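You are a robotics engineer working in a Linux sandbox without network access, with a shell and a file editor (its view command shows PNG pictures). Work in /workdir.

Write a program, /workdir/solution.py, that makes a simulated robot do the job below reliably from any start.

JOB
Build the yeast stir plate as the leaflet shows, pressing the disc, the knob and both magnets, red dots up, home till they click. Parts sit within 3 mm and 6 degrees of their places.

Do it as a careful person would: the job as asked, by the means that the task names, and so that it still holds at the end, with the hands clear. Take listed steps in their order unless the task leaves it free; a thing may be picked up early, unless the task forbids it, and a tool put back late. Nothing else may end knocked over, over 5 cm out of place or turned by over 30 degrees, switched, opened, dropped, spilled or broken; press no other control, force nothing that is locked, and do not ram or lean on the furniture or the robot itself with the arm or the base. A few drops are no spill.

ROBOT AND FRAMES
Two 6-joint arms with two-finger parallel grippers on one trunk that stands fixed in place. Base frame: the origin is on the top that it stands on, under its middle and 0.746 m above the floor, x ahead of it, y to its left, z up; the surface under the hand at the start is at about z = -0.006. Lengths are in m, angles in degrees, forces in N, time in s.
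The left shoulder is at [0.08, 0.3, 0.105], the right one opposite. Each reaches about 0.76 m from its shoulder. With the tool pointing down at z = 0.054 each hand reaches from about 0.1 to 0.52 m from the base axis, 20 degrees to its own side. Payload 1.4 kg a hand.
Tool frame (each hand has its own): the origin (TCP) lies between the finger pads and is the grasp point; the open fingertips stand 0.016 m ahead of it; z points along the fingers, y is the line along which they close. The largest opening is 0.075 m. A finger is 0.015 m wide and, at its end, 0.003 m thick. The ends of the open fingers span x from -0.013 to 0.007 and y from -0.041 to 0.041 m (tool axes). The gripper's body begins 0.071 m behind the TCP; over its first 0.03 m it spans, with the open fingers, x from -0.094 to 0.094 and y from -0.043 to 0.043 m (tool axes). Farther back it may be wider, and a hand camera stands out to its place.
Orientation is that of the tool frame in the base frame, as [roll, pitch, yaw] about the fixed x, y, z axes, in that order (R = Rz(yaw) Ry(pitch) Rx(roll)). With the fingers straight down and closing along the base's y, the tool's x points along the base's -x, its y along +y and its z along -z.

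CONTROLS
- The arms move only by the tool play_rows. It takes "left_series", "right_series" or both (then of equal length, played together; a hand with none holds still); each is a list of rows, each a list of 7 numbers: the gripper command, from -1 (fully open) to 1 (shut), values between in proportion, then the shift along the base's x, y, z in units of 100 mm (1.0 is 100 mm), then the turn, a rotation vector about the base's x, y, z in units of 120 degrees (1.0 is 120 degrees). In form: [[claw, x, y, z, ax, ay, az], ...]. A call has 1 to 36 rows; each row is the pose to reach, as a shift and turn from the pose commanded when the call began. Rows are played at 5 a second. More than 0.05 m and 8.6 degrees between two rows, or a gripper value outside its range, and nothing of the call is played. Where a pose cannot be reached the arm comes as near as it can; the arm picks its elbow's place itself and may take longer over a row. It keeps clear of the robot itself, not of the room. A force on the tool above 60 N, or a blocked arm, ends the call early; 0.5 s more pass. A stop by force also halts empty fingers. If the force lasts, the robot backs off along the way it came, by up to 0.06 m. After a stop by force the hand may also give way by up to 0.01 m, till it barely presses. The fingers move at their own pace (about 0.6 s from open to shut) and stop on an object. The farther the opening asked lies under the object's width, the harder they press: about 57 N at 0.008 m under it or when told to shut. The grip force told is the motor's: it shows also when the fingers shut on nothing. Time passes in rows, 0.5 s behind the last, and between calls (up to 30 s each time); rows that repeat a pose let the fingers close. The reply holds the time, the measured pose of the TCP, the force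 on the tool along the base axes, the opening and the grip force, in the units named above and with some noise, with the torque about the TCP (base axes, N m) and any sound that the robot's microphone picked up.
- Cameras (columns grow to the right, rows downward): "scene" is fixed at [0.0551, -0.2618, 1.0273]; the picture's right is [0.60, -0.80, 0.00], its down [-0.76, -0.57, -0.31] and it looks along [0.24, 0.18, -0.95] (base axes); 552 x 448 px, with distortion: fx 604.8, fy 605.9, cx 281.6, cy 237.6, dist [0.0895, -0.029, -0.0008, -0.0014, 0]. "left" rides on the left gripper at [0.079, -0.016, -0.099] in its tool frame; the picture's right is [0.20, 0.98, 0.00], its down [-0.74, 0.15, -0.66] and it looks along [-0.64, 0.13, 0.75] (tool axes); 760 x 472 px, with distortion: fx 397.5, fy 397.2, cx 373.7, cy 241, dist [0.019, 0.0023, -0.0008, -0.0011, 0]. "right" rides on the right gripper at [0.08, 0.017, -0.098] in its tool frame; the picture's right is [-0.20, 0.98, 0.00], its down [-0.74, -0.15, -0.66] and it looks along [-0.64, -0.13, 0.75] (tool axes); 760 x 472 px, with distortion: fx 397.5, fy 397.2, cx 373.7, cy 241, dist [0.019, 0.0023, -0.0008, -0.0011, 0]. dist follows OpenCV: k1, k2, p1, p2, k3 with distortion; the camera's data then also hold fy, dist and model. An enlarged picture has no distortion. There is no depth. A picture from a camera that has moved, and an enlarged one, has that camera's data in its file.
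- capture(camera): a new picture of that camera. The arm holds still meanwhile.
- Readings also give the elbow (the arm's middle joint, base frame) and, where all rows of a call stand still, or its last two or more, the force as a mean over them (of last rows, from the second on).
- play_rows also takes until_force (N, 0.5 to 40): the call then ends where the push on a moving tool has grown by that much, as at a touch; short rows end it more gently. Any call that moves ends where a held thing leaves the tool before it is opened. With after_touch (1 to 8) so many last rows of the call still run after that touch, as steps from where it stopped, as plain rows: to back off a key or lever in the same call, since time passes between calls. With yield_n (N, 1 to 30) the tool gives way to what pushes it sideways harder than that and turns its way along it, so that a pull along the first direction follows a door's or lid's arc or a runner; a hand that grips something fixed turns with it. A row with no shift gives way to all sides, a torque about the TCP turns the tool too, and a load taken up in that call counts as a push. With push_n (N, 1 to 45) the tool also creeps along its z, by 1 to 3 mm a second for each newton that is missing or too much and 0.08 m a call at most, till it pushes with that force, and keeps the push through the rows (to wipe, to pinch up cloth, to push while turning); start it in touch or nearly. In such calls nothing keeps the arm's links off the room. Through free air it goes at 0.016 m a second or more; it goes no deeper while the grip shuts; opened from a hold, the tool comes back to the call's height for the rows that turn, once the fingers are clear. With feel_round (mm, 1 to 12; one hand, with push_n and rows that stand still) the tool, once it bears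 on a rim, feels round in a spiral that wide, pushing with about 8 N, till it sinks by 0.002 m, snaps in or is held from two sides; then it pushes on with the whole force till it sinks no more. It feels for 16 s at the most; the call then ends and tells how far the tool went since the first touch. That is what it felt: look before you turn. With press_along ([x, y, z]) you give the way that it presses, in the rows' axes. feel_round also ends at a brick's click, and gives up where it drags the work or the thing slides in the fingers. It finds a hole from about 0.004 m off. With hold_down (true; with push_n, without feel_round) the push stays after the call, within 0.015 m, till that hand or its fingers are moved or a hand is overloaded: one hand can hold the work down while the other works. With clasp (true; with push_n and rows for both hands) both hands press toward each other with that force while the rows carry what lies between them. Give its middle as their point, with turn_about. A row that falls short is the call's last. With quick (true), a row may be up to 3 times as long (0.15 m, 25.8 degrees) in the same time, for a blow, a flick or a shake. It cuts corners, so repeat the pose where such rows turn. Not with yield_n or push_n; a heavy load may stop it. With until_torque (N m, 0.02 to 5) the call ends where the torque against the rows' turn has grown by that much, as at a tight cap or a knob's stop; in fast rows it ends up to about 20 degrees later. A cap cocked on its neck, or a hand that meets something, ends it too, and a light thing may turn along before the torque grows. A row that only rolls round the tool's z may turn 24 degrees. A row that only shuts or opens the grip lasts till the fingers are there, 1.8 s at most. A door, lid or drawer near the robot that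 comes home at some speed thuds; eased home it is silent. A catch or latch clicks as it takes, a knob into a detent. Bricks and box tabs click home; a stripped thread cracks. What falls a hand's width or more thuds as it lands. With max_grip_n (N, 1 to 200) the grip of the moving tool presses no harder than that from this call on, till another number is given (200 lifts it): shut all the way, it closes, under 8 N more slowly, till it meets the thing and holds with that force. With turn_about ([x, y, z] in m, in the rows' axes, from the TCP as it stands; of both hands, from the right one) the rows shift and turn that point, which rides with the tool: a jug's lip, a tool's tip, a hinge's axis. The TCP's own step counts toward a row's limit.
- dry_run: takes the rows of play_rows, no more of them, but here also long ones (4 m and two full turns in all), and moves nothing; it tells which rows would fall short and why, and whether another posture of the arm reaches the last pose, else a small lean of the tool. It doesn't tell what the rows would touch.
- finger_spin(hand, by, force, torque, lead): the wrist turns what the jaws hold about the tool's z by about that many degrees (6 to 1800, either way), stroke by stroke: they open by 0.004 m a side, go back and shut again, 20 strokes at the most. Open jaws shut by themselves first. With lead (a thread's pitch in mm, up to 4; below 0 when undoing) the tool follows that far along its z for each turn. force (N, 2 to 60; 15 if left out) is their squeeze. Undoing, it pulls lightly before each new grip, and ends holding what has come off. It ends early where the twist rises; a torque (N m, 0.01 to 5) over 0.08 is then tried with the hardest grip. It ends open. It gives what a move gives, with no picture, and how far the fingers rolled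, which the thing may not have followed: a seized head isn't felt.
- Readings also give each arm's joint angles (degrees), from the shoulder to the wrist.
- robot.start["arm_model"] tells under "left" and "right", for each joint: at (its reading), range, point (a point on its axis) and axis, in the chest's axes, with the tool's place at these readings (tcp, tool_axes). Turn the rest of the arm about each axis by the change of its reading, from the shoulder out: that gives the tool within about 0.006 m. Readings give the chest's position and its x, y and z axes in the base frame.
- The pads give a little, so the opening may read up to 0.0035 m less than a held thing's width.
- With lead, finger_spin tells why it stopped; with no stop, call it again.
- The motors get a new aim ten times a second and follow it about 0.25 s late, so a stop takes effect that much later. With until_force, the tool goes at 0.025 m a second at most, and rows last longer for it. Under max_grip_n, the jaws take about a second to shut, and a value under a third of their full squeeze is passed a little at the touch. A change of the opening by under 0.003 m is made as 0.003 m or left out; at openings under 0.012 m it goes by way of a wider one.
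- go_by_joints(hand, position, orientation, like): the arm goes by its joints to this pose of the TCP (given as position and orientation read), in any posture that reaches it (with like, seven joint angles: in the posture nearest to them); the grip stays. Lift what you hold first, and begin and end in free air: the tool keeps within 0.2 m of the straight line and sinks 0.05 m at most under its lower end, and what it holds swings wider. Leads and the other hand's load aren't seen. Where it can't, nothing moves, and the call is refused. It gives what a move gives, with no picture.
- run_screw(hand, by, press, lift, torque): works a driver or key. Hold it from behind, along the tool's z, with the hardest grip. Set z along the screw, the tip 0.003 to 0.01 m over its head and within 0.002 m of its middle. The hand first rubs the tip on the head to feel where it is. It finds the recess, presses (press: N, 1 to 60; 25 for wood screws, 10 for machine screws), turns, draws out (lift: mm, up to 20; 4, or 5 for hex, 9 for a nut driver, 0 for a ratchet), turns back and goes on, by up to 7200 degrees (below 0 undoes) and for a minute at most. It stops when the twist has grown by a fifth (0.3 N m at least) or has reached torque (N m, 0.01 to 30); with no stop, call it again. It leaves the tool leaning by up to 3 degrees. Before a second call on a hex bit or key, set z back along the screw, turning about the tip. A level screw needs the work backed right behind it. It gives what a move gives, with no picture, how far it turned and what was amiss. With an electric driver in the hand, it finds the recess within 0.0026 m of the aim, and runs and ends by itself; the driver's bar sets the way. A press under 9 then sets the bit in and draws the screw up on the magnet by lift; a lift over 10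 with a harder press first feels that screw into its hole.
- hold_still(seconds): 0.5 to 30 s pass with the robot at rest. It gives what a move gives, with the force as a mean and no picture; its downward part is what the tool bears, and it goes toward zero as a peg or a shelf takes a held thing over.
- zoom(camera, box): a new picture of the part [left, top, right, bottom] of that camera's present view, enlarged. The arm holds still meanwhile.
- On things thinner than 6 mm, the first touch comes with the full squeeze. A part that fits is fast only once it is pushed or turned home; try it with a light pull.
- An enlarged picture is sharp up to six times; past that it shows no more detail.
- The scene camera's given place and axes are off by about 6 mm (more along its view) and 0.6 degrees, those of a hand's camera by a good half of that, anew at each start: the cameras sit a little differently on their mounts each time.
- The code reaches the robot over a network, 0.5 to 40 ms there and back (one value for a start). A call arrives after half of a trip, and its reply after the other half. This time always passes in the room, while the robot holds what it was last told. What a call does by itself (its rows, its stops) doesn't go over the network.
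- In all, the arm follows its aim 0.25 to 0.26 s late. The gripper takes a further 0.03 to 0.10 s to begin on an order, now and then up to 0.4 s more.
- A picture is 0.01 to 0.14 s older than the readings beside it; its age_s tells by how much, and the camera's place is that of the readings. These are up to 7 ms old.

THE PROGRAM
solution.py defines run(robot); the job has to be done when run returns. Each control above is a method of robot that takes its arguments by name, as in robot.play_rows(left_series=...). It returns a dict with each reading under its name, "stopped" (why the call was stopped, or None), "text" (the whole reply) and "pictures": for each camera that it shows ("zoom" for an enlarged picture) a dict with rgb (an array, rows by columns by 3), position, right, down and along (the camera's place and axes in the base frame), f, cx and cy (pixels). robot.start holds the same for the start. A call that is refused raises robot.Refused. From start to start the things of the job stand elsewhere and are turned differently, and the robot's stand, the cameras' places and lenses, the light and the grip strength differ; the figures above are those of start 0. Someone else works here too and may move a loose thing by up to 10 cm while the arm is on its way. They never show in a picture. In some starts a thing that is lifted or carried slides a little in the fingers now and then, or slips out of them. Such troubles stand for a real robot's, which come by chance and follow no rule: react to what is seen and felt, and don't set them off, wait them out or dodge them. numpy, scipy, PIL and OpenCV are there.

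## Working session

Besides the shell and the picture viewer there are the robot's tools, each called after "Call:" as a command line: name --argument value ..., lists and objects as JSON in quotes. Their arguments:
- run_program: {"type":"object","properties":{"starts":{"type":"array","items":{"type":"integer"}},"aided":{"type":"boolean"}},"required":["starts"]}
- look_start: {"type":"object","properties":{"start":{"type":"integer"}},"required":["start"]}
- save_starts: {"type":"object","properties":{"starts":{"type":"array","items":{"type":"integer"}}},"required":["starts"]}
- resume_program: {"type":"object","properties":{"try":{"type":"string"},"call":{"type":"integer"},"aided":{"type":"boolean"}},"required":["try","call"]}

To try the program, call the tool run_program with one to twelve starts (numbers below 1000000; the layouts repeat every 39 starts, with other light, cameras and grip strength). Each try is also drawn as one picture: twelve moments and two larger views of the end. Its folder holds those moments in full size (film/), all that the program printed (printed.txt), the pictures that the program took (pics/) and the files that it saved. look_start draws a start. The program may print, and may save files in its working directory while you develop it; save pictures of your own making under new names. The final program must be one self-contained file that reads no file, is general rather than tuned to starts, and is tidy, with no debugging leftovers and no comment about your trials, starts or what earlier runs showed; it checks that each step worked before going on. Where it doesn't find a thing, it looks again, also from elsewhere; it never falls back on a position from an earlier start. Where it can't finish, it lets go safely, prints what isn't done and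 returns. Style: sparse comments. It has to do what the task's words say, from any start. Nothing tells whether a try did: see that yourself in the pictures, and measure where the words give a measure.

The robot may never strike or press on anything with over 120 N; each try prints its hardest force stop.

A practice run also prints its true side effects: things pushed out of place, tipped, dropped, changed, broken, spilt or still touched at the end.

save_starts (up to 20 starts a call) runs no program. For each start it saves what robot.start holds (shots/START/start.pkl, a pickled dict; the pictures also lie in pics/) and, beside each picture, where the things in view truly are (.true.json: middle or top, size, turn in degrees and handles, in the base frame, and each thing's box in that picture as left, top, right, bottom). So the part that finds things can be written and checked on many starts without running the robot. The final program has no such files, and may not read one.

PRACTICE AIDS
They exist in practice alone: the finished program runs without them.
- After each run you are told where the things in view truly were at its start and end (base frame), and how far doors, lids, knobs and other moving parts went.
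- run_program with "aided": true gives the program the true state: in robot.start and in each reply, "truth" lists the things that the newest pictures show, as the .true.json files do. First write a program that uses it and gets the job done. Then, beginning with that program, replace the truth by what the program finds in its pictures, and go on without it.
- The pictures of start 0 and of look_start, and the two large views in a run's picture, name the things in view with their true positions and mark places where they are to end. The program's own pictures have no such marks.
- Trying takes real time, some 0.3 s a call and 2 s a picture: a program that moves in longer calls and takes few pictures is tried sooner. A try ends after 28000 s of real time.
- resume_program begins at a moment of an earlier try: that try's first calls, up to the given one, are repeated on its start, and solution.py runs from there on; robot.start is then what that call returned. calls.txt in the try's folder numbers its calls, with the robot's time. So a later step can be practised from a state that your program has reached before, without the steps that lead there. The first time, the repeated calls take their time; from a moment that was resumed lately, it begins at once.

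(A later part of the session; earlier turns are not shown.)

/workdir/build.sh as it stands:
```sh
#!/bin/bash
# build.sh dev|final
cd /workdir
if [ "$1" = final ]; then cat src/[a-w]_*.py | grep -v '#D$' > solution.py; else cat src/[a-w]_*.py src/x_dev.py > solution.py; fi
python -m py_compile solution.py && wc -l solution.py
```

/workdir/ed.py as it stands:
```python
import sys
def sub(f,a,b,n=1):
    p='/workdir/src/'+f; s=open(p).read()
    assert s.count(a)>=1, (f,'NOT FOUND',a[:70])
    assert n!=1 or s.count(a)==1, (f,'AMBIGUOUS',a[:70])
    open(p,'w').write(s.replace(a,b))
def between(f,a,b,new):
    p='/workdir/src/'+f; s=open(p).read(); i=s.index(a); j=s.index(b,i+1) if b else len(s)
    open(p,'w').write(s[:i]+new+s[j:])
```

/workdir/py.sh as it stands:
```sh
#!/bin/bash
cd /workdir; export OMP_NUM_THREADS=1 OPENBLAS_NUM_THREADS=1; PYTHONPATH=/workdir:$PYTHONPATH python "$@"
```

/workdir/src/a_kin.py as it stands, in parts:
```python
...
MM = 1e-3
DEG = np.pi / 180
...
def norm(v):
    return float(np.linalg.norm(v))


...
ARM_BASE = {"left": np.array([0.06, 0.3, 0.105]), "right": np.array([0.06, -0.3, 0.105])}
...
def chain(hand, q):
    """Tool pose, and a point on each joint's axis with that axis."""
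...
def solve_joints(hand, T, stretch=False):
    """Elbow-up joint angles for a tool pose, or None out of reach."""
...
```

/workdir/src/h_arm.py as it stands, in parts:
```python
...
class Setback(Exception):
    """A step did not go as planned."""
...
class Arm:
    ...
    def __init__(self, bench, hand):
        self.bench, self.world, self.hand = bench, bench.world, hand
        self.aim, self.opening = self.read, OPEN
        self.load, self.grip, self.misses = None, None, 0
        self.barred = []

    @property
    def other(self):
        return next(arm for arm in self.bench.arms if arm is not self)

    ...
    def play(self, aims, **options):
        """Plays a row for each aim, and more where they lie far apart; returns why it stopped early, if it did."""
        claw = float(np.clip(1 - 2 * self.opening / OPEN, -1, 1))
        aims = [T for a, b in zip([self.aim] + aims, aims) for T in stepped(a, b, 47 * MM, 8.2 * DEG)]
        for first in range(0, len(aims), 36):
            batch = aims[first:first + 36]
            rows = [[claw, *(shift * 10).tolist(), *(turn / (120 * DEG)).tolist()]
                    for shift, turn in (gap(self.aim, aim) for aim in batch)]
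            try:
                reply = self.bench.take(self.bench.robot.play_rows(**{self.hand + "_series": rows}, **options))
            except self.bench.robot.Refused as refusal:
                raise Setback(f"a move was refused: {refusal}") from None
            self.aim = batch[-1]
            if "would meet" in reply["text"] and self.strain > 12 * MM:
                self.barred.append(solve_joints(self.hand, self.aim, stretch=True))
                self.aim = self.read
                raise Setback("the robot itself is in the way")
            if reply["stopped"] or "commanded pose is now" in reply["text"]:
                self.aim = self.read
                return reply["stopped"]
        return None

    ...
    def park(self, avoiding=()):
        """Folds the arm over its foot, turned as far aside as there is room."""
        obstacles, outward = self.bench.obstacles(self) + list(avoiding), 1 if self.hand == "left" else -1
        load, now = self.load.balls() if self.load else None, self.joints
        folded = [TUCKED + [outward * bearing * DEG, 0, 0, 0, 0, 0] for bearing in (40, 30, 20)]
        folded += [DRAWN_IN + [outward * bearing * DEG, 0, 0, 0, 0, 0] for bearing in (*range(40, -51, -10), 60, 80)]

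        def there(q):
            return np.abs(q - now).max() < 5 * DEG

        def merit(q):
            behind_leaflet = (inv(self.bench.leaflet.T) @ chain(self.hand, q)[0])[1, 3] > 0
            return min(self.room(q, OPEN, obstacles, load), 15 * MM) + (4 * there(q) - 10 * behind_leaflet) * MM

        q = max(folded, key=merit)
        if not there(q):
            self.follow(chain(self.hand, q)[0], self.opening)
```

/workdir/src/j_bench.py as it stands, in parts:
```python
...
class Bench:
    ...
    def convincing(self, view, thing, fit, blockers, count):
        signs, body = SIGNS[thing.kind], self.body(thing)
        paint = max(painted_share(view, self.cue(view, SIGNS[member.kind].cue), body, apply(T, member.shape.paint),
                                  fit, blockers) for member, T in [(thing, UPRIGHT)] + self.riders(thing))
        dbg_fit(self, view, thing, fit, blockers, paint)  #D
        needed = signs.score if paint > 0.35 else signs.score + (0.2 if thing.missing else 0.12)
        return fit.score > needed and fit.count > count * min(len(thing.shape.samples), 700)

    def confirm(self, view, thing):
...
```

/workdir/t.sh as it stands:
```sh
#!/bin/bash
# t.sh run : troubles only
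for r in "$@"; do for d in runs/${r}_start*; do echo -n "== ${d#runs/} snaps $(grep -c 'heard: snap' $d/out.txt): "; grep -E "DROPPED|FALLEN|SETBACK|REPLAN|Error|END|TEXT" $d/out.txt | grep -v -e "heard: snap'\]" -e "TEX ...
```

```bash
cd /workdir && cat src/f_room.py; sed -n 1,140p src/k_plan.py
```

```text
# --------------------------------------------------------------- clearance

ROOMY = 30 * MM
FINGER_SECTIONS = np.array([(16.4, -6, 2.5), (10, -13, 4), (-2, -25, 7),
                            (-17, -42, 16), (-24, -50, 20), (-40, -88, 27)])


def box_corners(x0, x1, y0, y1, z0, z1):
    return np.array([(x, y, z) for x in (x0, x1) for y in (y0, y1) for z in (z0, z1)], float)


def post_corners(x, y, radius, top):
    a = np.arange(10) * np.pi / 5
    return np.array([(x + radius * np.cos(b), y + radius * np.sin(b), z) for b in a for z in (-0.02, top)])


def finger_balls():
    """Balls (x, y, z, radius) over one finger's skin, with y from its inner face."""
    balls = []
    for z in (16.4, 13.5, 10.5, 7.5, 4.5, 1.5, -2, -5.5, -9, -13, -17, -21, -25, -30, -35, -40):
        back, thick = (np.interp(-z, -FINGER_SECTIONS[:, 0], FINGER_SECTIONS[:, k]) for k in (1, 2))
        radius = (16.4 - z) / 20
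        for x in np.linspace(back, 7, 5):
            balls.append((x, thick * (0.5 if x == back else 1), z, radius))
        balls += [(back, 0, z, radius), (7, 0, z, radius)]
    return np.array(balls) * MM


FINGER_BALLS = finger_balls()
PALM_BALLS = np.array([(x, y, -58, 22) for x in (-74, -42, -10) for y in (-30, 0, 30)]
                      + [(-44, 0, z, 36) for z in (-95, -130)]) * MM


def hand_balls(hand, opening):
    """Balls that cover the gripper and its camera, in the tool's frame."""
    finger = FINGER_BALLS + [0, opening / 2, 0, 0]
    side = 18 if hand == "right" else -18
    camera = [(87, side, -107, 19)] + [(x, side / 2, -116, 13) for x in (5, 25, 45, 65)]
    return np.vstack([finger, finger * [1, -1, 1, 1], PALM_BALLS, np.array(camera) * MM])


def link_balls(hand, q):
    """Balls that cover the upper arm (the first six), the forearm and the wrist, in the base frame."""
    _, (_, shoulder, elbow, knuckle, wrist, _), axes = chain(hand, q)
    crook = elbow + 0.06 * rot(-axes[2] * (np.pi / 2 - FOREARM_BEND)) @ unit(knuckle - elbow)
    balls = [(*(shoulder + t * (elbow - shoulder)), 0.042) for t in np.linspace(0, 1, 6)]
    balls += [(*(crook + t * (knuckle - crook)), 0.045) for t in np.linspace(0, 1, 6)]
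    return np.array(balls + [(*wrist, 0.04), (*(wrist - 0.05 * axes[4]), 0.04)])


def moved_balls(T, balls):
    return np.column_stack([apply(T, balls[:, :3]), balls[:, 3]])


def hand_hulls(T, opening):
    """Corners of convex pieces round the fingers and the palm, to tell what they hide."""
    hulls = [box_corners(-90, 9, -50, 50, -90, -42) * MM]
    for a in (-1, 1):
        for sections in (FINGER_SECTIONS[:3], FINGER_SECTIONS[2:5], FINGER_SECTIONS[4:]):
            hulls.append([(x * MM, a * (opening / 2 + y * MM), z * MM) for z, back, thick in sections
                          for x, y in ((back, 0), (7, 0), (7, thick), (back / 2, thick))])
        hulls.append(box_corners(-0.088, 0.008, a * opening / 2, a * (opening / 2 + 0.03), -0.075, -0.04))
    return [apply(T, corners) for corners in hulls]


def arm_hulls(hand, q, opening):
    """Corners of convex pieces round a whole arm."""
    T = chain(hand, q)[0]
    links, gripper = link_balls(hand, q), moved_balls(T, hand_balls(hand, opening))
    spikes = np.vstack([np.eye(3), -np.eye(3), unit(box_corners(-1, 1, -1, 1, -1, 1))]) * 1.15
    groups = [links[[0, 5]], links[[5, 6]], links[[6, 11]], links[11:], gripper[-7:-5], gripper[-5:]]
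    return [(g[:, None, :3] + g[:, None, 3:] * spikes).reshape(-1, 3) for g in groups] \
        + [np.vstack([gripper[:-16, :3], apply(T, box_corners(-0.092, 0.008, -0.065, 0.065, -0.08, -0.04))])]


class Obstacle:
    """Convex solids to keep a margin from."""

    def __init__(self, corners, margin, solids=None):
        self.solids = solids or [hull_planes(corners)]
        self.planes = np.concatenate(self.solids)
        self.first = np.cumsum([0] + [len(s) for s in self.solids[:-1]])
        self.corners, self.margin = corners, margin
        self.middle, self.half = (corners.max(0) + corners.min(0)) / 2, np.ptp(corners, axis=0) / 2

    def clearance(self, balls, least=ROOMY):
        near = balls[(np.abs(balls[:, :3] - self.middle) - self.half).max(1) - balls[:, 3] < least + self.margin]
        if not len(near):
            return least
        heights = np.maximum.reduceat(near[:, :3] @ self.planes[:, :3].T + self.planes[:, 3], self.first, axis=1)
        return min(float((heights.min(1) - near[:, 3]).min()) - self.margin, least)


def clearance(obstacles, balls, least=ROOMY):
    for obstacle in obstacles:
        least = obstacle.clearance(balls, least)
    return least


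def mast_hulls(eye):
    """Corners of convex pieces round the leaning mast and its head, unless the eye sits on it."""
    foot, bend, head = (np.array([x, 0, z]) + size * box_corners(-1, 1, -1, 1, -1, 1)
                        for x, z, size in ((-0.012, 0.11, 0.024), (-0.17, 0.53, 0.024), (-0.145, 0.64, 0.055)))
    return [np.vstack([foot, bend]), np.vstack([bend, head])] if norm(eye - head.mean(0)) > 0.15 else []


def stand_obstacles(T):
    """The arms' feet and the camera's pole."""
    pieces = [(post_corners(0, 0, 0.053, 0.06), 5), (post_corners(0, 0, 0.04, 0.6), 18)]
    for x, y, _ in ARM_BASE.values():
        plates = [box_corners(x - a, x + a, y - b, y + b, -0.02, z)
                  for a, b, z in ((0.045, 0.11, 0), (0.036, 0.1, 0.012))]
        pieces += [(np.vstack(plates), 1), (post_corners(x, y, 0.05, 0.15), 15)]
    return [Obstacle(apply(T, corners), margin * MM) for corners, margin in pieces]


# ---------------------------------------------------------------- planning

HOVER = 45 * MM

# G is the tool's pose in the thing's frame; wide is the opening on the way down
Grip = namedtuple("Grip", "G width wide cost")
Move = namedtuple("Move", "cost arm grip goal")

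# where a part belongs on its parent (mm), how many ways round it fits, and how far above that it starts to enter
Seat = namedtuple("Seat", "parent places ways entry clicks")
SEATS = {"board": Seat("case", [(0, 47.1, 6)], 2, 20, False),
         "fan": Seat("case", [(0, 0, 10)], 4, 23, False),
         "disc": Seat("fan", [(0, 0, 18.6)], 2, 5, True),
         "magnet": Seat("disc", [(-14.5, 0, 6), (14.5, 0, 6)], 1, 6, True),
         "top": Seat("case", [(0, 0, 43.5)], 4, 6.5, False),
         "knob": Seat("case", [(0, -92.1, 31.5)], 1, 10.5, True)}
ROUND = ("magnet", "knob")


def grip_at(point, yaw, tilt, width, slack=9, cost=0.0):
    """The grip whose fingertips reach down to the point (m); angles in degrees, slack in mm a side."""
    pad_height = (5 * np.cos(tilt * DEG) + 6.5 * abs(np.sin(tilt * DEG))) * MM
    G = pose(np.array(point) + pad_height * EZ, pointing_down(yaw * DEG, tilt * DEG)) @ pose(-PAD)
    return Grip(G, width, min(width + 2 * slack * MM, OPEN), cost + (9 - slack) / 5)


def grips(thing, rest):
    s = thing.world.scale * MM
    tilts = [(tilt, abs(tilt) / 25) for tilt in (0, 12, -12, 24, -24, 35, 44)]
    if rest is LYING:
        back = inv(resized(LYING, thing.world.scale))
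        flat = [grip_at((0, 0, 1.5 * MM), yaw, tilt, (12 if yaw % 180 else 15) * s, slack, cost)
                for yaw in range(0, 360, 90) for tilt, cost in tilts for slack in (9, 4)]
        return [grip._replace(G=back @ grip.G) for grip in flat]
    if thing.kind == "case":
        walls = [((-62.2, -15), 90), ((62.2, -15), 90), ((0, -62.2), 0), ((0, 62.2), 0)]
        return [grip_at(np.array([*place, 34]) * s, yaw + flip, tilt, 3.7 * s, 9, cost + (place[1] > 0))
                for place, yaw in walls for flip in (0, 180) for tilt, cost in tilts]
    tip, width, step = {"board": (27, 1.6, 180), "fan": (5, 60, 90), "disc": (3, 48, 15), "magnet": (8.5, 12, 15),
                        "top": (11.5, 57.8, 15), "knob": (5, 27.4, 15)}[thing.kind]
    return [grip_at((0, 0, tip * s), yaw, tilt, width * s, 9, cost)
            for yaw in range(0, 360, step) for tilt, cost in tilts]


def raising_grips(magnet):
    """Slanted grips on a lying magnet, from the side of its dot."""
    s, back = magnet.world.scale * MM, inv(resized(LYING, magnet.world.scale))
    flat = [grip_at((0, -along * s, 1.5 * MM), yaw, tilt, 12 * s, slack, cost) for slack in (9, 4)
            for yaw, tilt, along, cost in ((90, 44, 3, 0), (-90, -29, 1.5, 0.5))]
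    return [grip._replace(G=back @ grip.G) for grip in flat]


def salvaging_grips(thing):
    """Grips from all sides, for a thing that lies anyhow."""
    usual, s = grips(thing, UPRIGHT), thing.world.scale * MM
    if thing.kind in ("case", "top", "board"):
        return usual
    width = usual[0].width
    height, offsets, step = {"fan": (10, (0, -12, 12, -22, 22), 90), "disc": (7, (0,), 15),
                             "knob": (10, (0,), 15), "magnet": (5, (0,), 30)}[thing.kind]
    return [Grip(spin(yaw * DEG) @ pose(np.array([offset, 0, height]) * s, pointing_down(0, tilt * DEG)) @ pose(-PAD),
                 width, min(width + 2 * slack * MM, OPEN), abs(offset) / 40 + (9 - slack) / 5)
            for yaw in range(0, 360, step) for tilt in range(-180, 180, 10) for offset in offsets for slack in (9, 3)]


def presses(part):
    """Shut fingers set on top of a part."""
    top = part.shape.corners[:, 2].max() * part.world.scale
    return [grip_at((0, 0, top), yaw, tilt, 0, 0, abs(tilt) / 10)
            for yaw in range(0, 360, 15) for tilt in (0, 10, -10, 20)]


def fingertip_at(hand, point, slope, roll):
    """Tool pose that sets the shut fingertips on the point, with the fingers sloping away from the arm's foot."""
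    outward = point - ARM_BASE[hand]
    R = pointing_down(np.arctan2(outward[1], outward[0]), slope * DEG) @ rot(EZ * roll * DEG)
    tips = box_corners(-6, 7, -2.5, 2.5, 16.4, 16.4) * MM @ R.T
    return pose(point - tips[tips[:, 2] < tips[:, 2].min() + MM].mean(0), R)


def squared(held, grip):
    """A pose in the tool's frame, as the pads centre and align it."""
    shift, turn = gap(pose(PAD), held @ grip.G @ pose(PAD))
    return pose(PAD + shift * [1, 0, 1], rot(turn * EY)) @ pose(-PAD) @ inv(grip.G)


def above(T, height):
    """The tool's pose raised within the plane of its pads."""
    return shifted(T, height * unit(EZ - T[2, 1] * T[:3, 1]))


def effort(arm, T, opening, obstacles, hover=HOVER):
    """How awkward it is to come straight down to this tool pose; infinite where it can't be done."""
    joints, margin = [], 1.0
    for height in (0, hover):
        q = solve_joints(arm.hand, shifted(T, height * EZ))
        if joint_margin(q) < -5 * DEG:
            return np.inf
        joints.append(q)
        motors = arm.motor_angles(q)
        margin = min(margin, joint_margin(motors))
        from_pole = np.linalg.norm(link_balls(arm.hand, motors)[:, :2], axis=1).min()
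        if from_pole < 0.11 or any(norm((motors - q) * [2, 1, 1, 1, 1, 0.5]) < 20 * DEG for q in arm.barred):
            return np.inf
    gripper = moved_balls(T, hand_balls(arm.hand, opening))
    apart = np.linalg.norm(gripper[:, :2] - ARM_BASE[arm.other.hand][:2], axis=1).min()
    if margin < 2 * DEG or apart < 0.12 or (gripper[:, 2] - gripper[:, 3]).min() < arm.world.table:
        return np.inf
    room = ROOMY
    for t in (0, 0.25, 1):
        room = min(room, arm.room(joints[0] + t * (joints[1] - joints[0]), opening, obstacles))
        if room < 0:
            return np.inf
    cramped = ramp(room, 8 * MM, 0) + ramp(apart, 0.25, 0.12) + ramp(apply(T, -WRIST_TO_TCP)[0], 0.17, 0.12)
    return float(ramp(margin, 14 * DEG, 0) + 1.5 * cramped)


def cheapest(moves, extra):
    """The move with the least cost once the extra cost is added, or None."""
    best = None
    for move in sorted(moves, key=lambda m: m.cost):
        if best and move.cost >= best.cost - 0.05:
            break
        cost = move.cost + extra(move)
        if cost < (best.cost if best else np.inf):
            best = move._replace(cost=cost)
    return best


def feasible(moves, extra):
    priced = (move._replace(cost=move.cost + extra(move)) for move in moves)
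    return [move for move in priced if np.isfinite(move.cost)]


class Planner:
    """Chooses arm, grip and, where no grip serves both ends of a move, a stop on the table."""

    def __init__(self, bench):
```

```bash
cd /workdir && cat > tmp/e1.py <<'E'
from ed import *
sub('h_arm.py','''            batch = aims[first:first + 36]
''','''            batch, strain = aims[first:first + 36], self.strain
''')
sub('h_arm.py','''            self.aim = batch[-1]
            if "would meet" in reply["text"] and self.strain > 12 * MM:
                self.barred.append(solve_joints(self.hand, self.aim, stretch=True))
                self.aim = self.read
                raise Setback("the robot itself is in the way")
''','''            self.aim, bearable = batch[-1], 12 * MM if "would meet" in reply["text"] else strain + 30 * MM
            if "out of reach" in reply["text"] and self.strain > bearable:
                self.barred.append(solve_joints(self.hand, self.aim, stretch=True))
                self.aim = self.read
                raise Setback("the arm cannot go that way")
''')
sub('h_arm.py','''        self.barred = []
''','''        self.barred, self.berth = [], ARM_BASE[hand]
''')
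sub('h_arm.py','''        q = max(folded, key=merit)
        if not there(q):
''','''        q = max(folded, key=merit)
        self.berth = chain(self.hand, q)[0][:3, 3]
        if not there(q):
''')
sub('k_plan.py','''    apart = np.linalg.norm(gripper[:, :2] - ARM_BASE[arm.other.hand][:2], axis=1).min()
    if margin < 2 * DEG or apart < 0.12 or''','''    from_foot, from_berth = cdist([ARM_BASE[arm.other.hand][:2], arm.other.berth[:2]], gripper[:, :2]).min(1)
    apart = min(from_foot, from_berth + 0.04)
    if margin < 2 * DEG or from_foot < 0.12 or''')
sub('j_bench.py','''        return fit.score > needed and fit.count > count * min(len(thing.shape.samples), 700)
''','''        plenty = min(len(thing.shape.samples), 450 if fit.score > 0.8 else 700)
        return fit.score > needed - 0.06 * (fit.count > 500) and fit.count > count * plenty
''')
E
./py.sh tmp/e1.py; grep -n "def ramp" -A3 src/*.py; cat > tmp/cs.py <<'E'
import glob,re
for f in sorted(glob.glob('runs/04*/out.txt')):
    for l in open(f):
        m=re.search(r'fit f\d+ (\w+) ([\d.]+) n(\d+) ([\d.]+)$',l.strip())
        if m and int(m.group(3))>450 and float(m.group(2))<0.6: print(f[5:-8],l.strip())
E
python tmp/cs.py | head -50
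```

```text
src/i_spot.py:29:def ramp(x, zero, one):
src/i_spot.py-30-    return np.clip((x - zero) / (one - zero), 0, 1).astype(np.float32)
src/i_spot.py-31-
src/i_spot.py-32-
040_start78 371|405   fit f139 case 0.59 n546 1.0
040_start78 392|423   fit f142 case 0.58 n591 1.0
040_start78 392|423   fit f143 case 0.58 n597 1.0
044_start128 192|220   fit f066 case 0.58 n487 1.0
044_start128 192|220   fit f067 case 0.58 n489 1.0
045_start168 476|497   fit f135 case 0.59 n658 1.0
046_start172 310|352   fit f116 case 0.59 n485 1.0
046_start172 331|370   fit f119 case 0.59 n546 1.0
049_start171 178|216   fit f069 case 0.59 n513 1.0
049_start179 376|439   fit f145 case 0.58 n555 1.0
049_start179 376|439   fit f146 case 0.58 n560 1.0
049_start179 398|458   fit f149 case 0.57 n652 1.0
049_start179 398|458   fit f150 case 0.57 n652 1.0
049_start179 398|458   fit f151 case 0.55 n578 1.0
049_start179 399|458   fit f152 case 0.57 n656 1.0
049_start179 399|458   fit f153 case 0.57 n656 1.0
049_start179 399|458   fit f154 case 0.55 n575 1.0
049_start179 400|458   fit f155 case 0.55 n629 1.0
049_start179 400|458   fit f156 case 0.55 n633 1.0
049_start179 400|458   fit f157 case 0.54 n562 1.0
049_start179 400|458   fit f158 case 0.42 n478 1.0
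```

```bash
cd /workdir && cat > tmp/e1.py <<'E'
from ed import *
sub('j_bench.py','''        plenty = min(len(thing.shape.samples), 450 if fit.score > 0.8 else 700)
        return fit.score > needed - 0.06 * (fit.count > 500) and fit.count > count * plenty
''','''        needed -= 0.06 * (fit.count > 450 and not thing.missing)
        return fit.score > needed and fit.count > count * min(len(thing.shape.samples), 450 if fit.score > 0.8 else 700)
''')
E
./py.sh tmp/e1.py; ./build.sh dev; sed -n 140,360p src/k_plan.py
```

```text
2849 solution.py

    def __init__(self, bench):
        self.bench, self.world = bench, bench.world
        self.random, self.jitter = np.random.default_rng(0), 0.0
        self.footing = []

    def moves(self, some_grips, goal=None):
        return [Move(grip.cost + self.jitter * self.random.random(), arm, grip, goal)
                for arm in self.bench.arms for grip in some_grips]

    def taking(self, thing, T=None):
        """The cost of taking the thing at that pose, for each move."""
        T, obstacles = thing.T if T is None else T, self.bench.obstacles(without=[thing])
        return lambda move, at=T: effort(move.arm, at @ move.grip.G, move.grip.wide, obstacles)

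    def starts(self, thing, some_grips):
        if thing.holder:
            return [Move(0, thing.holder, thing.holder.grip, None)]
        return feasible(self.moves(some_grips), self.taking(thing))

    def parent(self, part):
        return getattr(self.bench, SEATS[part.kind].parent)

    def seats(self, part):
        """The free poses at which the part belongs, in its parent's frame."""
        seat, parent = SEATS[part.kind], self.parent(part)
        taken = [other.offset[:3, 3] for other in self.bench.things if other.carrier is parent and other is not part]
        square_up = -yaw_of(parent.offset) if part.kind == "disc" else 0
        return [pose(np.array(place) * MM) @ spin(square_up + 2 * np.pi * k / seat.ways)
                for place in seat.places for k in range(seat.ways)
                if all(norm(np.array(place) * MM - other) > 8 * MM for other in taken)]

    def seating(self, part, some_grips, case_pose=None):
        """The moves that can end with the part in its seat, with the case where it is or at another pose."""
        bench, scale = self.bench, self.world.scale
        base, obstacles = self.parent(part).T, bench.obstacles(without=[part])
        if case_pose is not None:
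            base, body = case_pose @ inv(bench.case.T) @ base, bench.body(bench.case)
            obstacles = bench.obstacles(without=[part] + [t for t in bench.things if t.root is bench.case])
            solids = moved_solids(case_pose, body.solids, scale)
            obstacles.append(Obstacle(apply(case_pose, body.corners * scale), MM, solids))
        hover = (SEATS[part.kind].entry + 25) * MM
        moves = [move for seat in self.seats(part) for move in self.moves(some_grips, seat)]
        if part is bench.top:  # it hides all of the case but a console beside the fingers
            moves = [move._replace(cost=move.cost + 4 * abs((move.goal @ move.grip.G)[0, 1])) for move in moves]
        return feasible(moves, lambda move: effort(
            move.arm, base @ resized(move.goal, scale) @ move.grip.G, move.grip.width + 2 * MM, obstacles, hover))

    def direct(self, part):
        """The best move that takes the part from where it is to its seat, and all that can end there."""
        endings = self.seating(part, grips(part, UPRIGHT))
        endings = [move for move in endings if abs(move.grip.G[2, 0]) < 0.5 or part.kind == "board"] or endings
        if part.kind in ROUND:
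            best = {}
            for move in sorted(endings, key=lambda m: -m.cost):
                best[move.arm, round(move.grip.G[2, 0], 2)] = move
            endings = [move._replace(grip=move.grip._replace(G=spin(a) @ move.grip.G), goal=move.goal @ spin(-a))
                       for move in best.values() for a in np.radians(np.arange(0, 360, 15))]
        return part.rest is UPRIGHT and cheapest(endings, self.taking(part)), endings

    def going_on(self, part):
        """The best way to its seat for a part that is already held."""
        grip = part.holder.grip._replace(G=inv(part.offset))
        turns = np.radians(np.arange(0, 360, 15 if part.kind in ROUND else 360))
        endings = [move._replace(goal=move.goal @ spin(a)) for a in turns
                   for move in self.seating(part, [grip._replace(G=spin(a) @ grip.G)]) if move.arm is part.holder]
        return min(endings, key=lambda move: move.cost, default=None)

    def stops(self, thing, rest, turns):
        """Free poses on the table for the thing, the nearest and roomiest first."""
        bench, here = self.bench, thing.middle()
        self.footing += [other.middle()[:2] for other in bench.things if other.on_table and other.kind != "magnet"]
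        before_leaflet = apply(bench.leaflet.T, box_corners(-0.38, 0.38, -0.38, 0, 0, 0))
        edges = hull_planes(np.vstack([self.footing, before_leaflet[:, :2]]))
        places = table_grid(0.02, 0)[5:30, 10:-10, :2].reshape(-1, 2) + self.random.random(2) * 0.02
        places = places[(places @ edges[:, :2].T + edges[:, 2]).max(1) < 0.02]
        own = [thing] + [other for other, _ in bench.riders(thing)]
        obstacles = [Obstacle(o.corners, o.margin) for o in bench.obstacles(without=own)]
        radius = np.ptp(thing.shape.corners[:, :2], axis=0).min() / 2
        rooms = np.array([clearance(obstacles, np.array([[x, y, self.world.table + 5 * MM, radius]]), 0.07)
                          for x, y in places])
        costs = 3 * np.linalg.norm(places - here[:2], axis=1) + ramp(rooms, 0.07, 0)
        now = yaw_of(thing.T @ inv(thing.rest))
        order = sorted((cost + 0.3 * abs(wrap(turn)), *place, now + turn)
                       for cost, place, room in zip(costs, places, rooms) if room > 12 * MM for turn in turns)
        balls = thing.balls(np.eye(4))
        for cost, x, y, yaw in order:
            T = self.world.resting(x, y, yaw, rest)
            yield cost, T, lambda at=T: clearance(obstacles, moved_balls(at, balls)) > 10 * MM

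    def transfer(self, thing, some_grips, arms, sequel, rest=None, step=30):
        """The best move to a stop on the table within reach of one of the arms; sequel prices what follows there."""
        taking, starts = self.taking(thing), self.starts(thing, some_grips)
        if not starts:
            return None
        found, began, turns = [], time.process_time(), np.radians(np.arange(0, 360, step))
        for cost, T, free in self.stops(thing, thing.rest if rest is None else rest, turns):
            spans = {arm: norm((T[:3, 3] - ARM_BASE[arm.hand])[:2]) for arm in self.bench.arms}
            if not any(0.17 < spans[arm] < 0.44 for arm in arms) or not any(spans[move.arm] < 0.6 for move in starts):
                continue
            move = free() and cheapest(starts, lambda m: taking(m, T))
            cost += move.cost + sequel(T) if move else np.inf
            if np.isfinite(cost):
                found.append(move._replace(cost=cost, goal=T))
            if len(found) >= 25 or time.process_time() - began > (5 if found else 40):
                break
        dbg("transfer", thing.kind, len(starts), len(found), time.process_time() - began)  #D
        return min(found, key=lambda m: m.cost, default=None)

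    def price(self, moves, extra):
        best = cheapest(moves, extra)
        return best.cost if best else np.inf

    def handing_over(self, part, endings):
        taking = self.taking(part)
        return self.transfer(part, grips(part, part.rest), {move.arm for move in endings},
                             lambda T: self.price(endings, lambda move: taking(move, T)))

    def setting_down(self, thing):
        if thing.astray:
            return self.righting(thing)
        return self.transfer(thing, [], [thing.holder], lambda T: 0)

    def righting(self, thing):
        """The move that sets a fallen thing on the table as nearly upright as the wrist allows."""
        from_above = [grip for grip in salvaging_grips(thing) if (thing.T @ grip.G)[2, 2] < -0.55]
        starts, obstacles, options = self.starts(thing, from_above), self.bench.obstacles(without=[thing]), []

        def closing_in(move):
            T, (_, width, wide, _) = thing.T @ move.grip.G, move.grip
            stages = ((HOVER, wide), (18 * MM, wide), (9 * MM, wide), (0, (width + wide) / 2), (0, width))
            return abs(T[2, 1]) + max(effort(move.arm, above(T, height), opening, obstacles, 0)
                                      for height, opening in stages)

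        for move in starts if thing.holder else feasible(starts, closing_in):
            G = move.grip.G
            tilt = np.arctan2(-G[2, 0], -G[2, 2])
            for k, limits in enumerate(((-24, 35), (-32, 45), (-40, 55))):
                turned = spin(tilt - np.clip(tilt, *np.radians(limits)), G[:3, 1])
                lean = np.arccos(min(turned[2, 2], 1)) / DEG
                rest = pose(-apply(turned, thing.shape.corners)[:, 2].min() * EZ) @ turned
                options.append((move.cost + k + lean / 12, move.grip, rest))
        options.sort(key=lambda option: option[0])
        dbg("righting", len(options), [(round(c, 1), round(r[2, 2], 2)) for c, g, r in options[:6]])  #D
        moves = (self.transfer(thing, [grip], self.bench.arms, lambda T: 0, rest) for _, grip, rest in options[:8])
        return next(filter(None, moves), None)

    def pressing(self, part):
        return cheapest(self.moves(presses(part)), self.taking(part))

    def dragging(self, part):
        """The stroke of the fingertips that slides a part toward easy reach; its goal is the shift."""
        T, here, moves = part.T, part.middle(), []
        obstacles = self.bench.obstacles(without=[part])
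        middle = np.append(here[:2], self.world.table + min(1.4 * (here[2] - self.world.table), 13 * MM))

        def awkward(point):
            return 30 * min(max(abs(norm((point - base)[:2]) - 0.33) - 0.1, 0) for base in ARM_BASE.values())

        for heading in np.radians(np.arange(0, 360, 15)):
            way, room, strokes = rot(EZ * heading) @ EX, ROOMY, []
            for length in np.arange(1, 7) * 0.02:
                room = clearance(obstacles, part.balls(shifted(T, length * way)), room)
                if room > 5 * MM and length > 0.03 and awkward(here + length * way) <= max(awkward(here) - 0.5, 0):
                    strokes.append((awkward(here + length * way) + ramp(room, ROOMY, 0) + 3 * length, length))
            rim = 25 * MM * self.world.scale if part.kind == "top" else ((part.corners() - here) @ way).min()
            for (cost, length), arm, slope, roll, inset in itertools.product(
                    sorted(strokes)[:2], [arm for arm in self.bench.arms if norm(here - ARM_BASE[arm.hand]) < 0.85],
                    (0, 20, 35, 44, *range(50, 76, 3)), (0, -20, 20, -35, 35, -50, 50, -65, 65, -90, 90), (0, 20)):
                touch = middle + (rim + (inset - 5 - 10 * np.cos(slope * DEG) ** 2) * MM) * way
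                extra = (slope + 0.15 * abs(roll)) / 25 + inset / 7 + 0.3 * self.jitter * self.random.random()
                moves.append(Move(cost + extra, arm, (touch, slope, roll), length * way))

        def stroke(move):
            start = fingertip_at(move.arm.hand, *move.grip)
            beyond = shifted(start, 10 * MM * unit(here - ARM_BASE[move.arm.hand]))
            cost = effort(move.arm, start, 0, obstacles, 25 * MM) + 3 * (solve_joints(move.arm.hand, beyond) is None)
            return cost + (effort(move.arm, shifted(start, move.goal), 0, obstacles) if np.isfinite(cost) else 0)

        move = cheapest(moves, lambda move: stroke(move) / 4)
        dbg("dragging", len(moves), move and move.grip)  #D
        return move and move._replace(grip=Grip(inv(T) @ fingertip_at(move.arm.hand, *move.grip), 0, 0, 0))

    def raising(self, magnet, endings):
        """The move that leaves a lying magnet nearly upright, or else one to where that can be done."""
        lean = 17 * DEG
        leaning = pose(EZ * 5.2 * MM * np.sin(lean)) @ spin(lean, EX)
        taking, slanted = self.taking(magnet), raising_grips(magnet)

        def afterwards(T):
            standing = pose([*T[:2, 3], self.world.table])
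            return min(self.price(endings, lambda move: taking(move, standing)), 3)

        for arms in ({move.arm for move in endings}, self.bench.arms):
            move = self.transfer(magnet, slanted, arms, afterwards, leaning)
            if move:
                return move, UPRIGHT
        options = self.moves(slanted)
        return self.transfer(magnet, grips(magnet, LYING), self.bench.arms,
                             lambda T: self.price(options, lambda move: taking(move, T))), LYING

    def case_cost(self, T):
        """How awkward the case is to work in at this pose."""
        spans = np.array([np.linalg.norm(apply(T, [(0, 0, 0), (0, -0.092, 0)])[:, :2] - base[:2], axis=1)
                          for base in ARM_BASE.values()])
        strain = np.maximum(ramp(spans, np.array([0.41, 0.45]), np.array([0.47, 0.53])), ramp(spans, 0.19, 0.15)).max(1)
        return float(4 * strain.min() + 0.7 * strain.max())

    def shifting_case(self, part):
        """The move that brings the case to where this part can be put in."""
        case, takes = self.bench.case, self.starts(part, grips(part, part.rest))

        def afterwards(T):
            if part.kind != "board":
                return self.case_cost(T)
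            endings = self.seating(part, [move.grip for move in takes], T)
            return self.case_cost(T) + min((end.cost + take.cost for end in endings for take in takes
                                            if end.arm is take.arm and end.grip is take.grip), default=np.inf)

        return self.transfer(case, grips(case, UPRIGHT), self.bench.arms, afterwards, step=20)
```

Call:
run_program --starts '[178,181,195,196,197,198,199,200,201,202,203,204]'

```text
start 178: the program ran to its end; ended at 779 s after 719 calls; force stops 0; side effects: none; picture: runs/050_start178/film.png
truly, at the start (base frame, m): stir plate case middle [0.321, -0.171, 0.021], turned -52.0 degrees; speed board middle [0.194, -0.013, 0.02], turned -52.0 degrees; fan middle [0.29, 0.176, 0.006], turned -154.0 degrees; stir plate top middle [0.425, -0.405, 0.005], turned -178.0 degrees; magnet disc middle [0.298, 0.024, 0.0], turned 106.0 degrees; magnet middle [0.16, -0.183, 0.0], turned -85.0 degrees; magnet middle [0.191, -0.098, 0.0], turned 15.0 degrees; leaflet middle [0.567, -0.008, 0.122], turned -37.0 degrees; slotted block middle [0.194, -0.013, 0.002], turned -52.0 degrees
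truly, at the end (base frame, m): stir plate case middle [0.321, -0.171, 0.021], turned -52.0 degrees; stir plate top middle [0.342, -0.154, 0.052], turned -141.0 degrees; speed knob middle [0.265, -0.216, 0.037], turned 129.0 degrees; slotted block middle [0.195, -0.013, 0.002], turned -52.0 degrees
The stir plate is built.

start 181: the program ran to its end; ended at 496 s after 492 calls; force stops 0; side effects: none; picture: runs/050_start181/film.png
truly, at the start (base frame, m): stir plate case middle [0.383, -0.315, 0.023], turned -176.0 degrees; speed board middle [0.415, -0.052, 0.022], turned -52.0 degrees; fan middle [0.291, -0.171, 0.009], turned 133.0 degrees; stir plate top middle [0.532, -0.496, 0.007], turned -146.0 degrees; magnet disc middle [0.263, 0.092, 0.003], turned -132.0 degrees; magnet middle [0.407, -0.144, 0.003], turned -117.0 degrees; speed knob middle [0.581, -0.332, 0.007], turned 115.0 degrees; slotted block middle [0.415, -0.052, 0.005], turned -52.0 degrees; dried wort tub middle [0.257, 0.537, 0.067], turned -50.0 degrees; leaflet middle [0.612, 0.017, 0.125], turned -47.0 degrees
truly, at the end (base frame, m): stir plate case middle [0.383, -0.315, 0.023], turned -176.0 degrees; speed board middle [0.387, -0.391, 0.022], turned -176.0 degrees; fan middle [0.385, -0.341, 0.02], turned 94.0 degrees; stir plate top middle [0.385, -0.341, 0.054], turned -176.0 degrees; magnet middle [0.37, -0.343, 0.041], turned -72.0 degrees; magnet middle [0.4, -0.34, 0.041], turned -52.0 degrees; speed knob middle [0.378, -0.245, 0.039], turned 124.0 degrees; dried wort tub middle [0.257, 0.537, 0.067], turned -50.0 degrees; slotted block middle [0.415, -0.052, 0.005], turned -52.0 degrees
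The stir plate is built.

start 195: the program ran to its end; ended at 554 s after 506 calls; force stops 0; side effects: none; picture: runs/050_start195/film.png
truly, at the start (base frame, m): stir plate case middle [0.297, -0.174, 0.019], turned -79.0 degrees; speed board middle [0.218, 0.037, 0.018], turned -109.0 degrees; fan middle [0.259, -0.06, 0.006], turned -34.0 degrees; stir plate top middle [0.401, -0.325, 0.004], turned -22.0 degrees; magnet disc middle [0.35, 0.171, 0.0], turned 162.0 degrees; magnet middle [0.419, -0.136, 0.0], turned 3.0 degrees; magnet middle [0.368, -0.002, 0.0], turned -71.0 degrees; speed knob middle [0.372, -0.46, 0.004], turned 28.0 degrees; leaflet middle [0.576, -0.078, 0.118], turned -86.0 degrees; dried wort tub middle [0.578, 0.565, 0.064], turned -83.0 degrees; slotted block middle [0.218, 0.037, 0.002], turned -109.0 degrees
truly, at the end (base frame, m): stir plate case middle [0.297, -0.174, 0.019], turned -79.0 degrees; speed board middle [0.365, -0.159, 0.018], turned 101.0 degrees; fan middle [0.32, -0.17, 0.015], turned -169.0 degrees; stir plate top middle [0.32, -0.169, 0.047], turned -169.0 degrees; magnet middle [0.317, -0.156, 0.035], turned 98.0 degrees; magnet middle [0.323, -0.184, 0.035], turned 101.0 degrees; speed knob middle [0.233, -0.186, 0.033], turned -94.0 degrees; slotted block middle [0.218, 0.037, 0.002], turned -109.0 degrees; dried wort tub middle [0.578, 0.565, 0.064], turned -83.0 degrees
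The stir plate is built.

start 196: the program ran to its end; ended at 584 s after 535 calls; force stops 0; side effects: none; picture: runs/050_start196/film.png
truly, at the start (base frame, m): stir plate case middle [0.284, -0.153, 0.017], turned -71.0 degrees; speed board middle [0.296, 0.041, 0.016], turned -96.0 degrees; fan middle [0.184, 0.002, 0.004], turned -22.0 degrees; stir plate top middle [0.434, -0.43, 0.002], turned 99.0 degrees; magnet disc middle [0.408, 0.11, -0.002], turned 103.0 degrees; magnet middle [0.429, -0.246, -0.002], turned 72.0 degrees; magnet middle [0.316, 0.168, -0.002], turned -145.0 degrees; speed knob middle [0.32, -0.362, 0.002], turned 84.0 degrees; slotted block middle [0.296, 0.041, 0.0], turned -96.0 degrees; leaflet middle [0.633, -0.005, 0.128], turned -82.0 degrees; dried wort tub middle [0.605, 0.632, 0.072], turned -84.0 degrees
truly, at the end (base frame, m): stir plate case middle [0.284, -0.153, 0.017], turned -71.0 degrees; speed board middle [0.353, -0.13, 0.016], turned -72.0 degrees; fan middle [0.308, -0.144, 0.014], turned 19.0 degrees; stir plate top middle [0.308, -0.144, 0.046], turned 109.0 degrees; magnet disc middle [0.308, -0.144, 0.026], turned 109.0 degrees; magnet middle [0.313, -0.158, 0.034], turned 110.0 degrees; speed knob middle [0.221, -0.174, 0.032], turned -3.0 degrees; slotted block middle [0.295, 0.041, 0.0], turned -96.0 degrees
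The stir plate is built.

start 197: the program ran to its end; ended at 676 s after 592 calls; force stops 0; side effects: none; picture: runs/050_start197/film.png
truly, at the start (base frame, m): stir plate case middle [0.228, -0.035, 0.018], turned 138.0 degrees; speed board middle [0.409, 0.071, 0.017], turned -87.0 degrees; fan middle [0.427, -0.13, 0.005], turned 1.0 degrees; stir plate top middle [0.197, -0.263, 0.004], turned -174.0 degrees; magnet disc middle [0.183, 0.168, 0.0], turned 77.0 degrees; magnet middle [0.115, 0.2, 0.0], turned -170.0 degrees; magnet middle [0.312, 0.22, 0.0], turned -87.0 degrees; speed knob middle [0.399, -0.285, 0.003], turned 144.0 degrees; slotted block middle [0.409, 0.071, 0.002], turned -87.0 degrees; leaflet middle [0.64, 0.009, 0.122], turned -90.0 degrees
truly, at the end (base frame, m): stir plate case middle [0.228, -0.035, 0.018], turned 138.0 degrees; stir plate top middle [0.213, -0.053, 0.045], turned 48.0 degrees; speed knob middle [0.271, 0.011, 0.032], turned -100.0 degrees; slotted block middle [0.409, 0.071, 0.002], turned -87.0 degrees
The stir plate is built.

start 198: the program ran to its end; ended at 536 s after 482 calls; force stops 0; side effects: none; picture: runs/050_start198/film.png
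truly, at the start (base frame, m): stir plate case middle [0.178, -0.021, 0.023], turned 101.0 degrees; speed board middle [0.32, 0.152, 0.022], turned -53.0 degrees; fan middle [0.241, 0.294, 0.009], turned -84.0 degrees; stir plate top middle [0.24, -0.249, 0.008], turned -1.0 degrees; magnet disc middle [0.405, 0.35, 0.003], turned -96.0 degrees; magnet middle [0.425, -0.035, 0.003], turned -151.0 degrees; magnet middle [0.393, 0.135, 0.003], turned -41.0 degrees; speed knob middle [0.357, -0.213, 0.007], turned 109.0 degrees; slotted block middle [0.32, 0.152, 0.006], turned -53.0 degrees; leaflet middle [0.625, -0.039, 0.127], turned -87.0 degrees
truly, at the end (base frame, m): stir plate case middle [0.177, 0.046, 0.023], turned 109.0 degrees; speed board middle [0.106, 0.023, 0.022], turned -72.0 degrees; fan middle [0.153, 0.038, 0.02], turned 19.0 degrees; stir plate top middle [0.153, 0.038, 0.054], turned 19.0 degrees; magnet disc middle [0.153, 0.038, 0.033], turned -71.0 degrees; magnet middle [0.148, 0.052, 0.041], turned 111.0 degrees; speed knob middle [0.244, 0.069, 0.039], turned -161.0 degrees; slotted block middle [0.319, 0.151, 0.006], turned -53.0 degrees
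The stir plate is built.

start 199: the program ran to its end; ended at 562 s after 541 calls; force stops 0; side effects: none; picture: runs/050_start199/film.png
truly, at the start (base frame, m): stir plate case middle [0.282, -0.18, 0.019], turned 35.0 degrees; speed board middle [0.372, 0.045, 0.018], turned -96.0 degrees; fan middle [0.454, -0.047, 0.006], turned -112.0 degrees; stir plate top middle [0.375, -0.409, 0.005], turned 31.0 degrees; magnet disc middle [0.245, 0.153, 0.001], turned 1.0 degrees; magnet middle [0.301, -0.048, 0.001], turned -10.0 degrees; magnet middle [0.474, 0.108, 0.001], turned -32.0 degrees; speed knob middle [0.434, -0.164, 0.004], turned 118.0 degrees; slotted block middle [0.372, 0.045, 0.003], turned -96.0 degrees; leaflet middle [0.621, -0.111, 0.118], turned -88.0 degrees
truly, at the end (base frame, m): stir plate case middle [0.282, -0.18, 0.019], turned 35.0 degrees; speed board middle [0.241, -0.124, 0.018], turned -144.0 degrees; fan middle [0.267, -0.161, 0.016], turned -145.0 degrees; stir plate top middle [0.268, -0.161, 0.047], turned 35.0 degrees; magnet middle [0.278, -0.152, 0.036], turned -39.0 degrees; speed knob middle [0.319, -0.233, 0.034], turned 150.0 degrees; slotted block middle [0.372, 0.045, 0.003], turned -96.0 degrees
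The stir plate is built.

start 200: the program ran to its end; ended at 615 s after 557 calls; force stops 0; side effects: none; picture: runs/050_start200/film.png
truly, at the start (base frame, m): stir plate case middle [0.28, -0.171, 0.022], turned 71.0 degrees; speed board middle [0.422, -0.084, 0.021], turned -84.0 degrees; fan middle [0.371, 0.203, 0.01], turned 97.0 degrees; stir plate top middle [0.312, -0.447, 0.008], turned -92.0 degrees; magnet disc middle [0.248, 0.108, 0.004], turned -104.0 degrees; magnet middle [0.288, -0.022, 0.004], turned 86.0 degrees; magnet middle [0.169, 0.044, 0.004], turned 148.0 degrees; speed knob middle [0.426, -0.453, 0.007], turned -99.0 degrees; slotted block middle [0.422, -0.084, 0.006], turned -84.0 degrees; leaflet middle [0.611, -0.081, 0.137], turned -98.0 degrees; dried wort tub middle [0.717, 0.506, 0.07], turned -92.0 degrees
truly, at the end (base frame, m): stir plate case middle [0.28, -0.171, 0.022], turned 71.0 degrees; speed board middle [0.216, -0.149, 0.021], turned -109.0 degrees; fan middle [0.258, -0.163, 0.019], turned 161.0 degrees; stir plate top middle [0.258, -0.163, 0.05], turned -19.0 degrees; magnet disc middle [0.258, -0.163, 0.031], turned -109.0 degrees; magnet middle [0.254, -0.176, 0.038], turned 70.0 degrees; magnet middle [0.263, -0.15, 0.038], turned -170.0 degrees; speed knob middle [0.34, -0.191, 0.036], turned -36.0 degrees; slotted block middle [0.421, -0.084, 0.006], turned -84.0 degrees
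The stir plate is built.

start 201: the program ran to its end; ended at 845 s after 760 calls; force stops 0; side effects: none; picture: runs/050_start201/film.png
truly, at the start (base frame, m): stir plate case middle [0.452, -0.162, 0.014], turned 152.0 degrees; speed board middle [0.374, 0.064, 0.014], turned -43.0 degrees; fan middle [0.173, 0.022, 0.002], turned -131.0 degrees; stir plate top middle [0.59, 0.017, 0.0], turned 98.0 degrees; magnet disc middle [0.287, -0.029, -0.004], turned 35.0 degrees; magnet middle [0.243, 0.12, -0.004], turned 143.0 degrees; magnet middle [0.314, -0.094, -0.004], turned 87.0 degrees; speed knob middle [0.784, -0.123, 0.0], turned -27.0 degrees; leaflet middle [0.51, 0.273, 0.118], turned -22.0 degrees; slotted block middle [0.374, 0.064, -0.002], turned -43.0 degrees
truly, at the end (base frame, m): stir plate case middle [0.452, -0.161, 0.014], turned 152.0 degrees; stir plate top middle [0.441, -0.182, 0.042], turned -28.0 degrees; magnet middle [0.453, -0.19, 0.031], turned -69.0 degrees; speed knob middle [0.482, -0.105, 0.029], turned 42.0 degrees; leaflet middle [0.51, 0.273, 0.118], turned -22.0 degrees; slotted block middle [0.374, 0.063, -0.002], turned -43.0 degrees
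The stir plate is built.

start 202: the program ran to its end; ended at 594 s after 540 calls; force stops 0; side effects: none; picture: runs/050_start202/film.png
truly, at the start (base frame, m): stir plate case middle [0.287, 0.04, 0.025], turned 87.0 degrees; speed board middle [0.287, 0.214, 0.024], turned -57.0 degrees; fan middle [0.384, 0.33, 0.011], turned 158.0 degrees; stir plate top middle [0.497, -0.321, 0.01], turned 10.0 degrees; magnet disc middle [0.235, 0.348, 0.006], turned -170.0 degrees; magnet middle [0.11, 0.054, 0.005], turned 74.0 degrees; magnet middle [0.348, 0.253, 0.005], turned 113.0 degrees; speed knob middle [0.391, -0.071, 0.009], turned 143.0 degrees; slotted block middle [0.287, 0.214, 0.008], turned -57.0 degrees; leaflet middle [0.628, 0.094, 0.131], turned -72.0 degrees
truly, at the end (base frame, m): stir plate case middle [0.287, 0.04, 0.025], turned 87.0 degrees; stir plate top middle [0.262, 0.042, 0.054], turned 87.0 degrees; magnet disc middle [0.262, 0.041, 0.034], turned 87.0 degrees; speed knob middle [0.354, 0.037, 0.04], turned -175.0 degrees; slotted block middle [0.287, 0.214, 0.008], turned -57.0 degrees
The stir plate is built.

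start 203: the program ran to its end; ended at 698 s after 663 calls; force stops 0; side effects: none; picture: runs/050_start203/film.png
truly, at the start (base frame, m): stir plate case middle [0.441, 0.363, 0.022], turned 45.0 degrees; speed board middle [0.606, 0.175, 0.021], turned -164.0 degrees; fan middle [0.624, 0.427, 0.008], turned -103.0 degrees; stir plate top middle [0.223, 0.167, 0.006], turned 166.0 degrees; magnet disc middle [0.437, 0.106, 0.002], turned -130.0 degrees; magnet middle [0.574, 0.231, 0.002], turned 53.0 degrees; magnet middle [0.526, 0.191, 0.002], turned -139.0 degrees; speed knob middle [0.392, 0.182, 0.006], turned -151.0 degrees; slotted block middle [0.606, 0.175, 0.004], turned -164.0 degrees; leaflet middle [0.557, -0.106, 0.128], turned -143.0 degrees
truly, at the end (base frame, m): stir plate case middle [0.441, 0.363, 0.022], turned 45.0 degrees; speed board middle [0.39, 0.416, 0.021], turned -135.0 degrees; fan middle [0.423, 0.381, 0.018], turned 134.0 degrees; stir plate top middle [0.423, 0.381, 0.052], turned 134.0 degrees; magnet disc middle [0.423, 0.381, 0.031], turned -136.0 degrees; magnet middle [0.413, 0.37, 0.039], turned -47.0 degrees; speed knob middle [0.49, 0.313, 0.037], turned -120.0 degrees; leaflet middle [0.557, -0.106, 0.128], turned -143.0 degrees
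The stir plate is built.

start 204: the program ran to its end; ended at 682 s after 619 calls; force stops 0; side effects: none; picture: runs/050_start204/film.png
truly, at the start (base frame, m): stir plate case middle [0.442, -0.117, 0.02], turned -59.0 degrees; speed board middle [0.267, -0.164, 0.019], turned -58.0 degrees; fan middle [0.293, 0.008, 0.007], turned -44.0 degrees; stir plate top middle [0.454, -0.377, 0.006], turned -25.0 degrees; magnet disc middle [0.202, 0.05, 0.002], turned 147.0 degrees; magnet middle [0.166, -0.028, 0.002], turned 178.0 degrees; magnet middle [0.324, 0.1, 0.002], turned 76.0 degrees; speed knob middle [0.593, -0.252, 0.005], turned -26.0 degrees; slotted block middle [0.267, -0.164, 0.004], turned -58.0 degrees; leaflet middle [0.549, 0.096, 0.131], turned -36.0 degrees
truly, at the end (base frame, m): stir plate case middle [0.402, -0.13, 0.02], turned -79.0 degrees; speed board middle [0.467, -0.118, 0.019], turned 101.0 degrees; fan middle [0.425, -0.126, 0.017], turned -79.0 degrees; stir plate top middle [0.424, -0.126, 0.046], turned -169.0 degrees; speed knob middle [0.341, -0.142, 0.033], turned 36.0 degrees; slotted block middle [0.266, -0.165, 0.004], turned -58.0 degrees; leaflet middle [0.549, 0.096, 0.131], turned -36.0 degrees
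The stir plate is built.
```

```bash
cd /workdir && ./t.sh 050
```

```text
== 050_start178 snaps 4: 108 TEXT ['right OOR: row 3 (row 3: arm would meet other arm; short by 0.021 m and 1.0 deg;108 SB arm cannot go that way;111 TEXT ['right OOR: row 3 (row 3: joint 4 at its end (1 is at shoulder); short by 0.007 ;111 SB (suppressed) arm cannot go that way;335 RP magnet has moved;434 RP magnet ?;719 END cpu 69.877;
== 050_start181 snaps 4: 248 RP magnet ?;299 RP magnet ?;492 END cpu 47.728;
== 050_start195 snaps 4: 506 END cpu 49.945;
== 050_start196 snaps 4: 192 RP magnet ?;535 END cpu 55.301;
== 050_start197 snaps 4: 277 RP magnet ?;294 TEXT ["left OOR: row 11 (row 11: arm would meet robot's body; short by 0.007 m and 1.0;592 END cpu 53.51;
== 050_start198 snaps 4: 41 SB case ?;482 END cpu 51.472;
== 050_start199 snaps 4: 541 END cpu 48.17;
== 050_start200 snaps 4: 411 RP top has moved;557 END cpu 52.493;
== 050_start201 snaps 4: 322 RP magnet ?;516 SB knob ?;536 TEXT ['right OOR: row 2 (row 2: arm is stretched; short by 0.003 m and 0.0 degrees)'];538 TEXT ['right OOR: row 1 (row 1: arm is stretched; short by 0.003 m and 0.0 degrees)'];541 TEXT ['right OOR: row 1 (row 1: arm is stretched; short by 0.004 m and 0.0 degrees)'];543 TEXT ['right OOR: row 1 (row 1: arm is stretched; short by 0.004 m and 0.0 degrees)'];546 TEXT ['right OOR: row 1 (row 1: arm is stretched; short by 0.003 m and 0.0 degrees)'];549 TEXT ['right OOR: row 2 (row 2: arm is stretched; short by 0.004 m and 0.0 degrees)'];551 TEXT ['right OOR: row 1 (row 1: arm is stretched; short by 0.003 m and 0.0 degrees)'];553 TEXT ['right OOR: row 1 (row 1: arm is stretched; short by 0.003 m and 0.0 degrees)'];760 END cpu 67.46;
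== 050_start202 snaps 4: 162 SB disc ?;540 END cpu 55.896;
== 050_start203 snaps 4: 663 END cpu 54.018;
== 050_start204 snaps 4: 619 END cpu 55.759;
```

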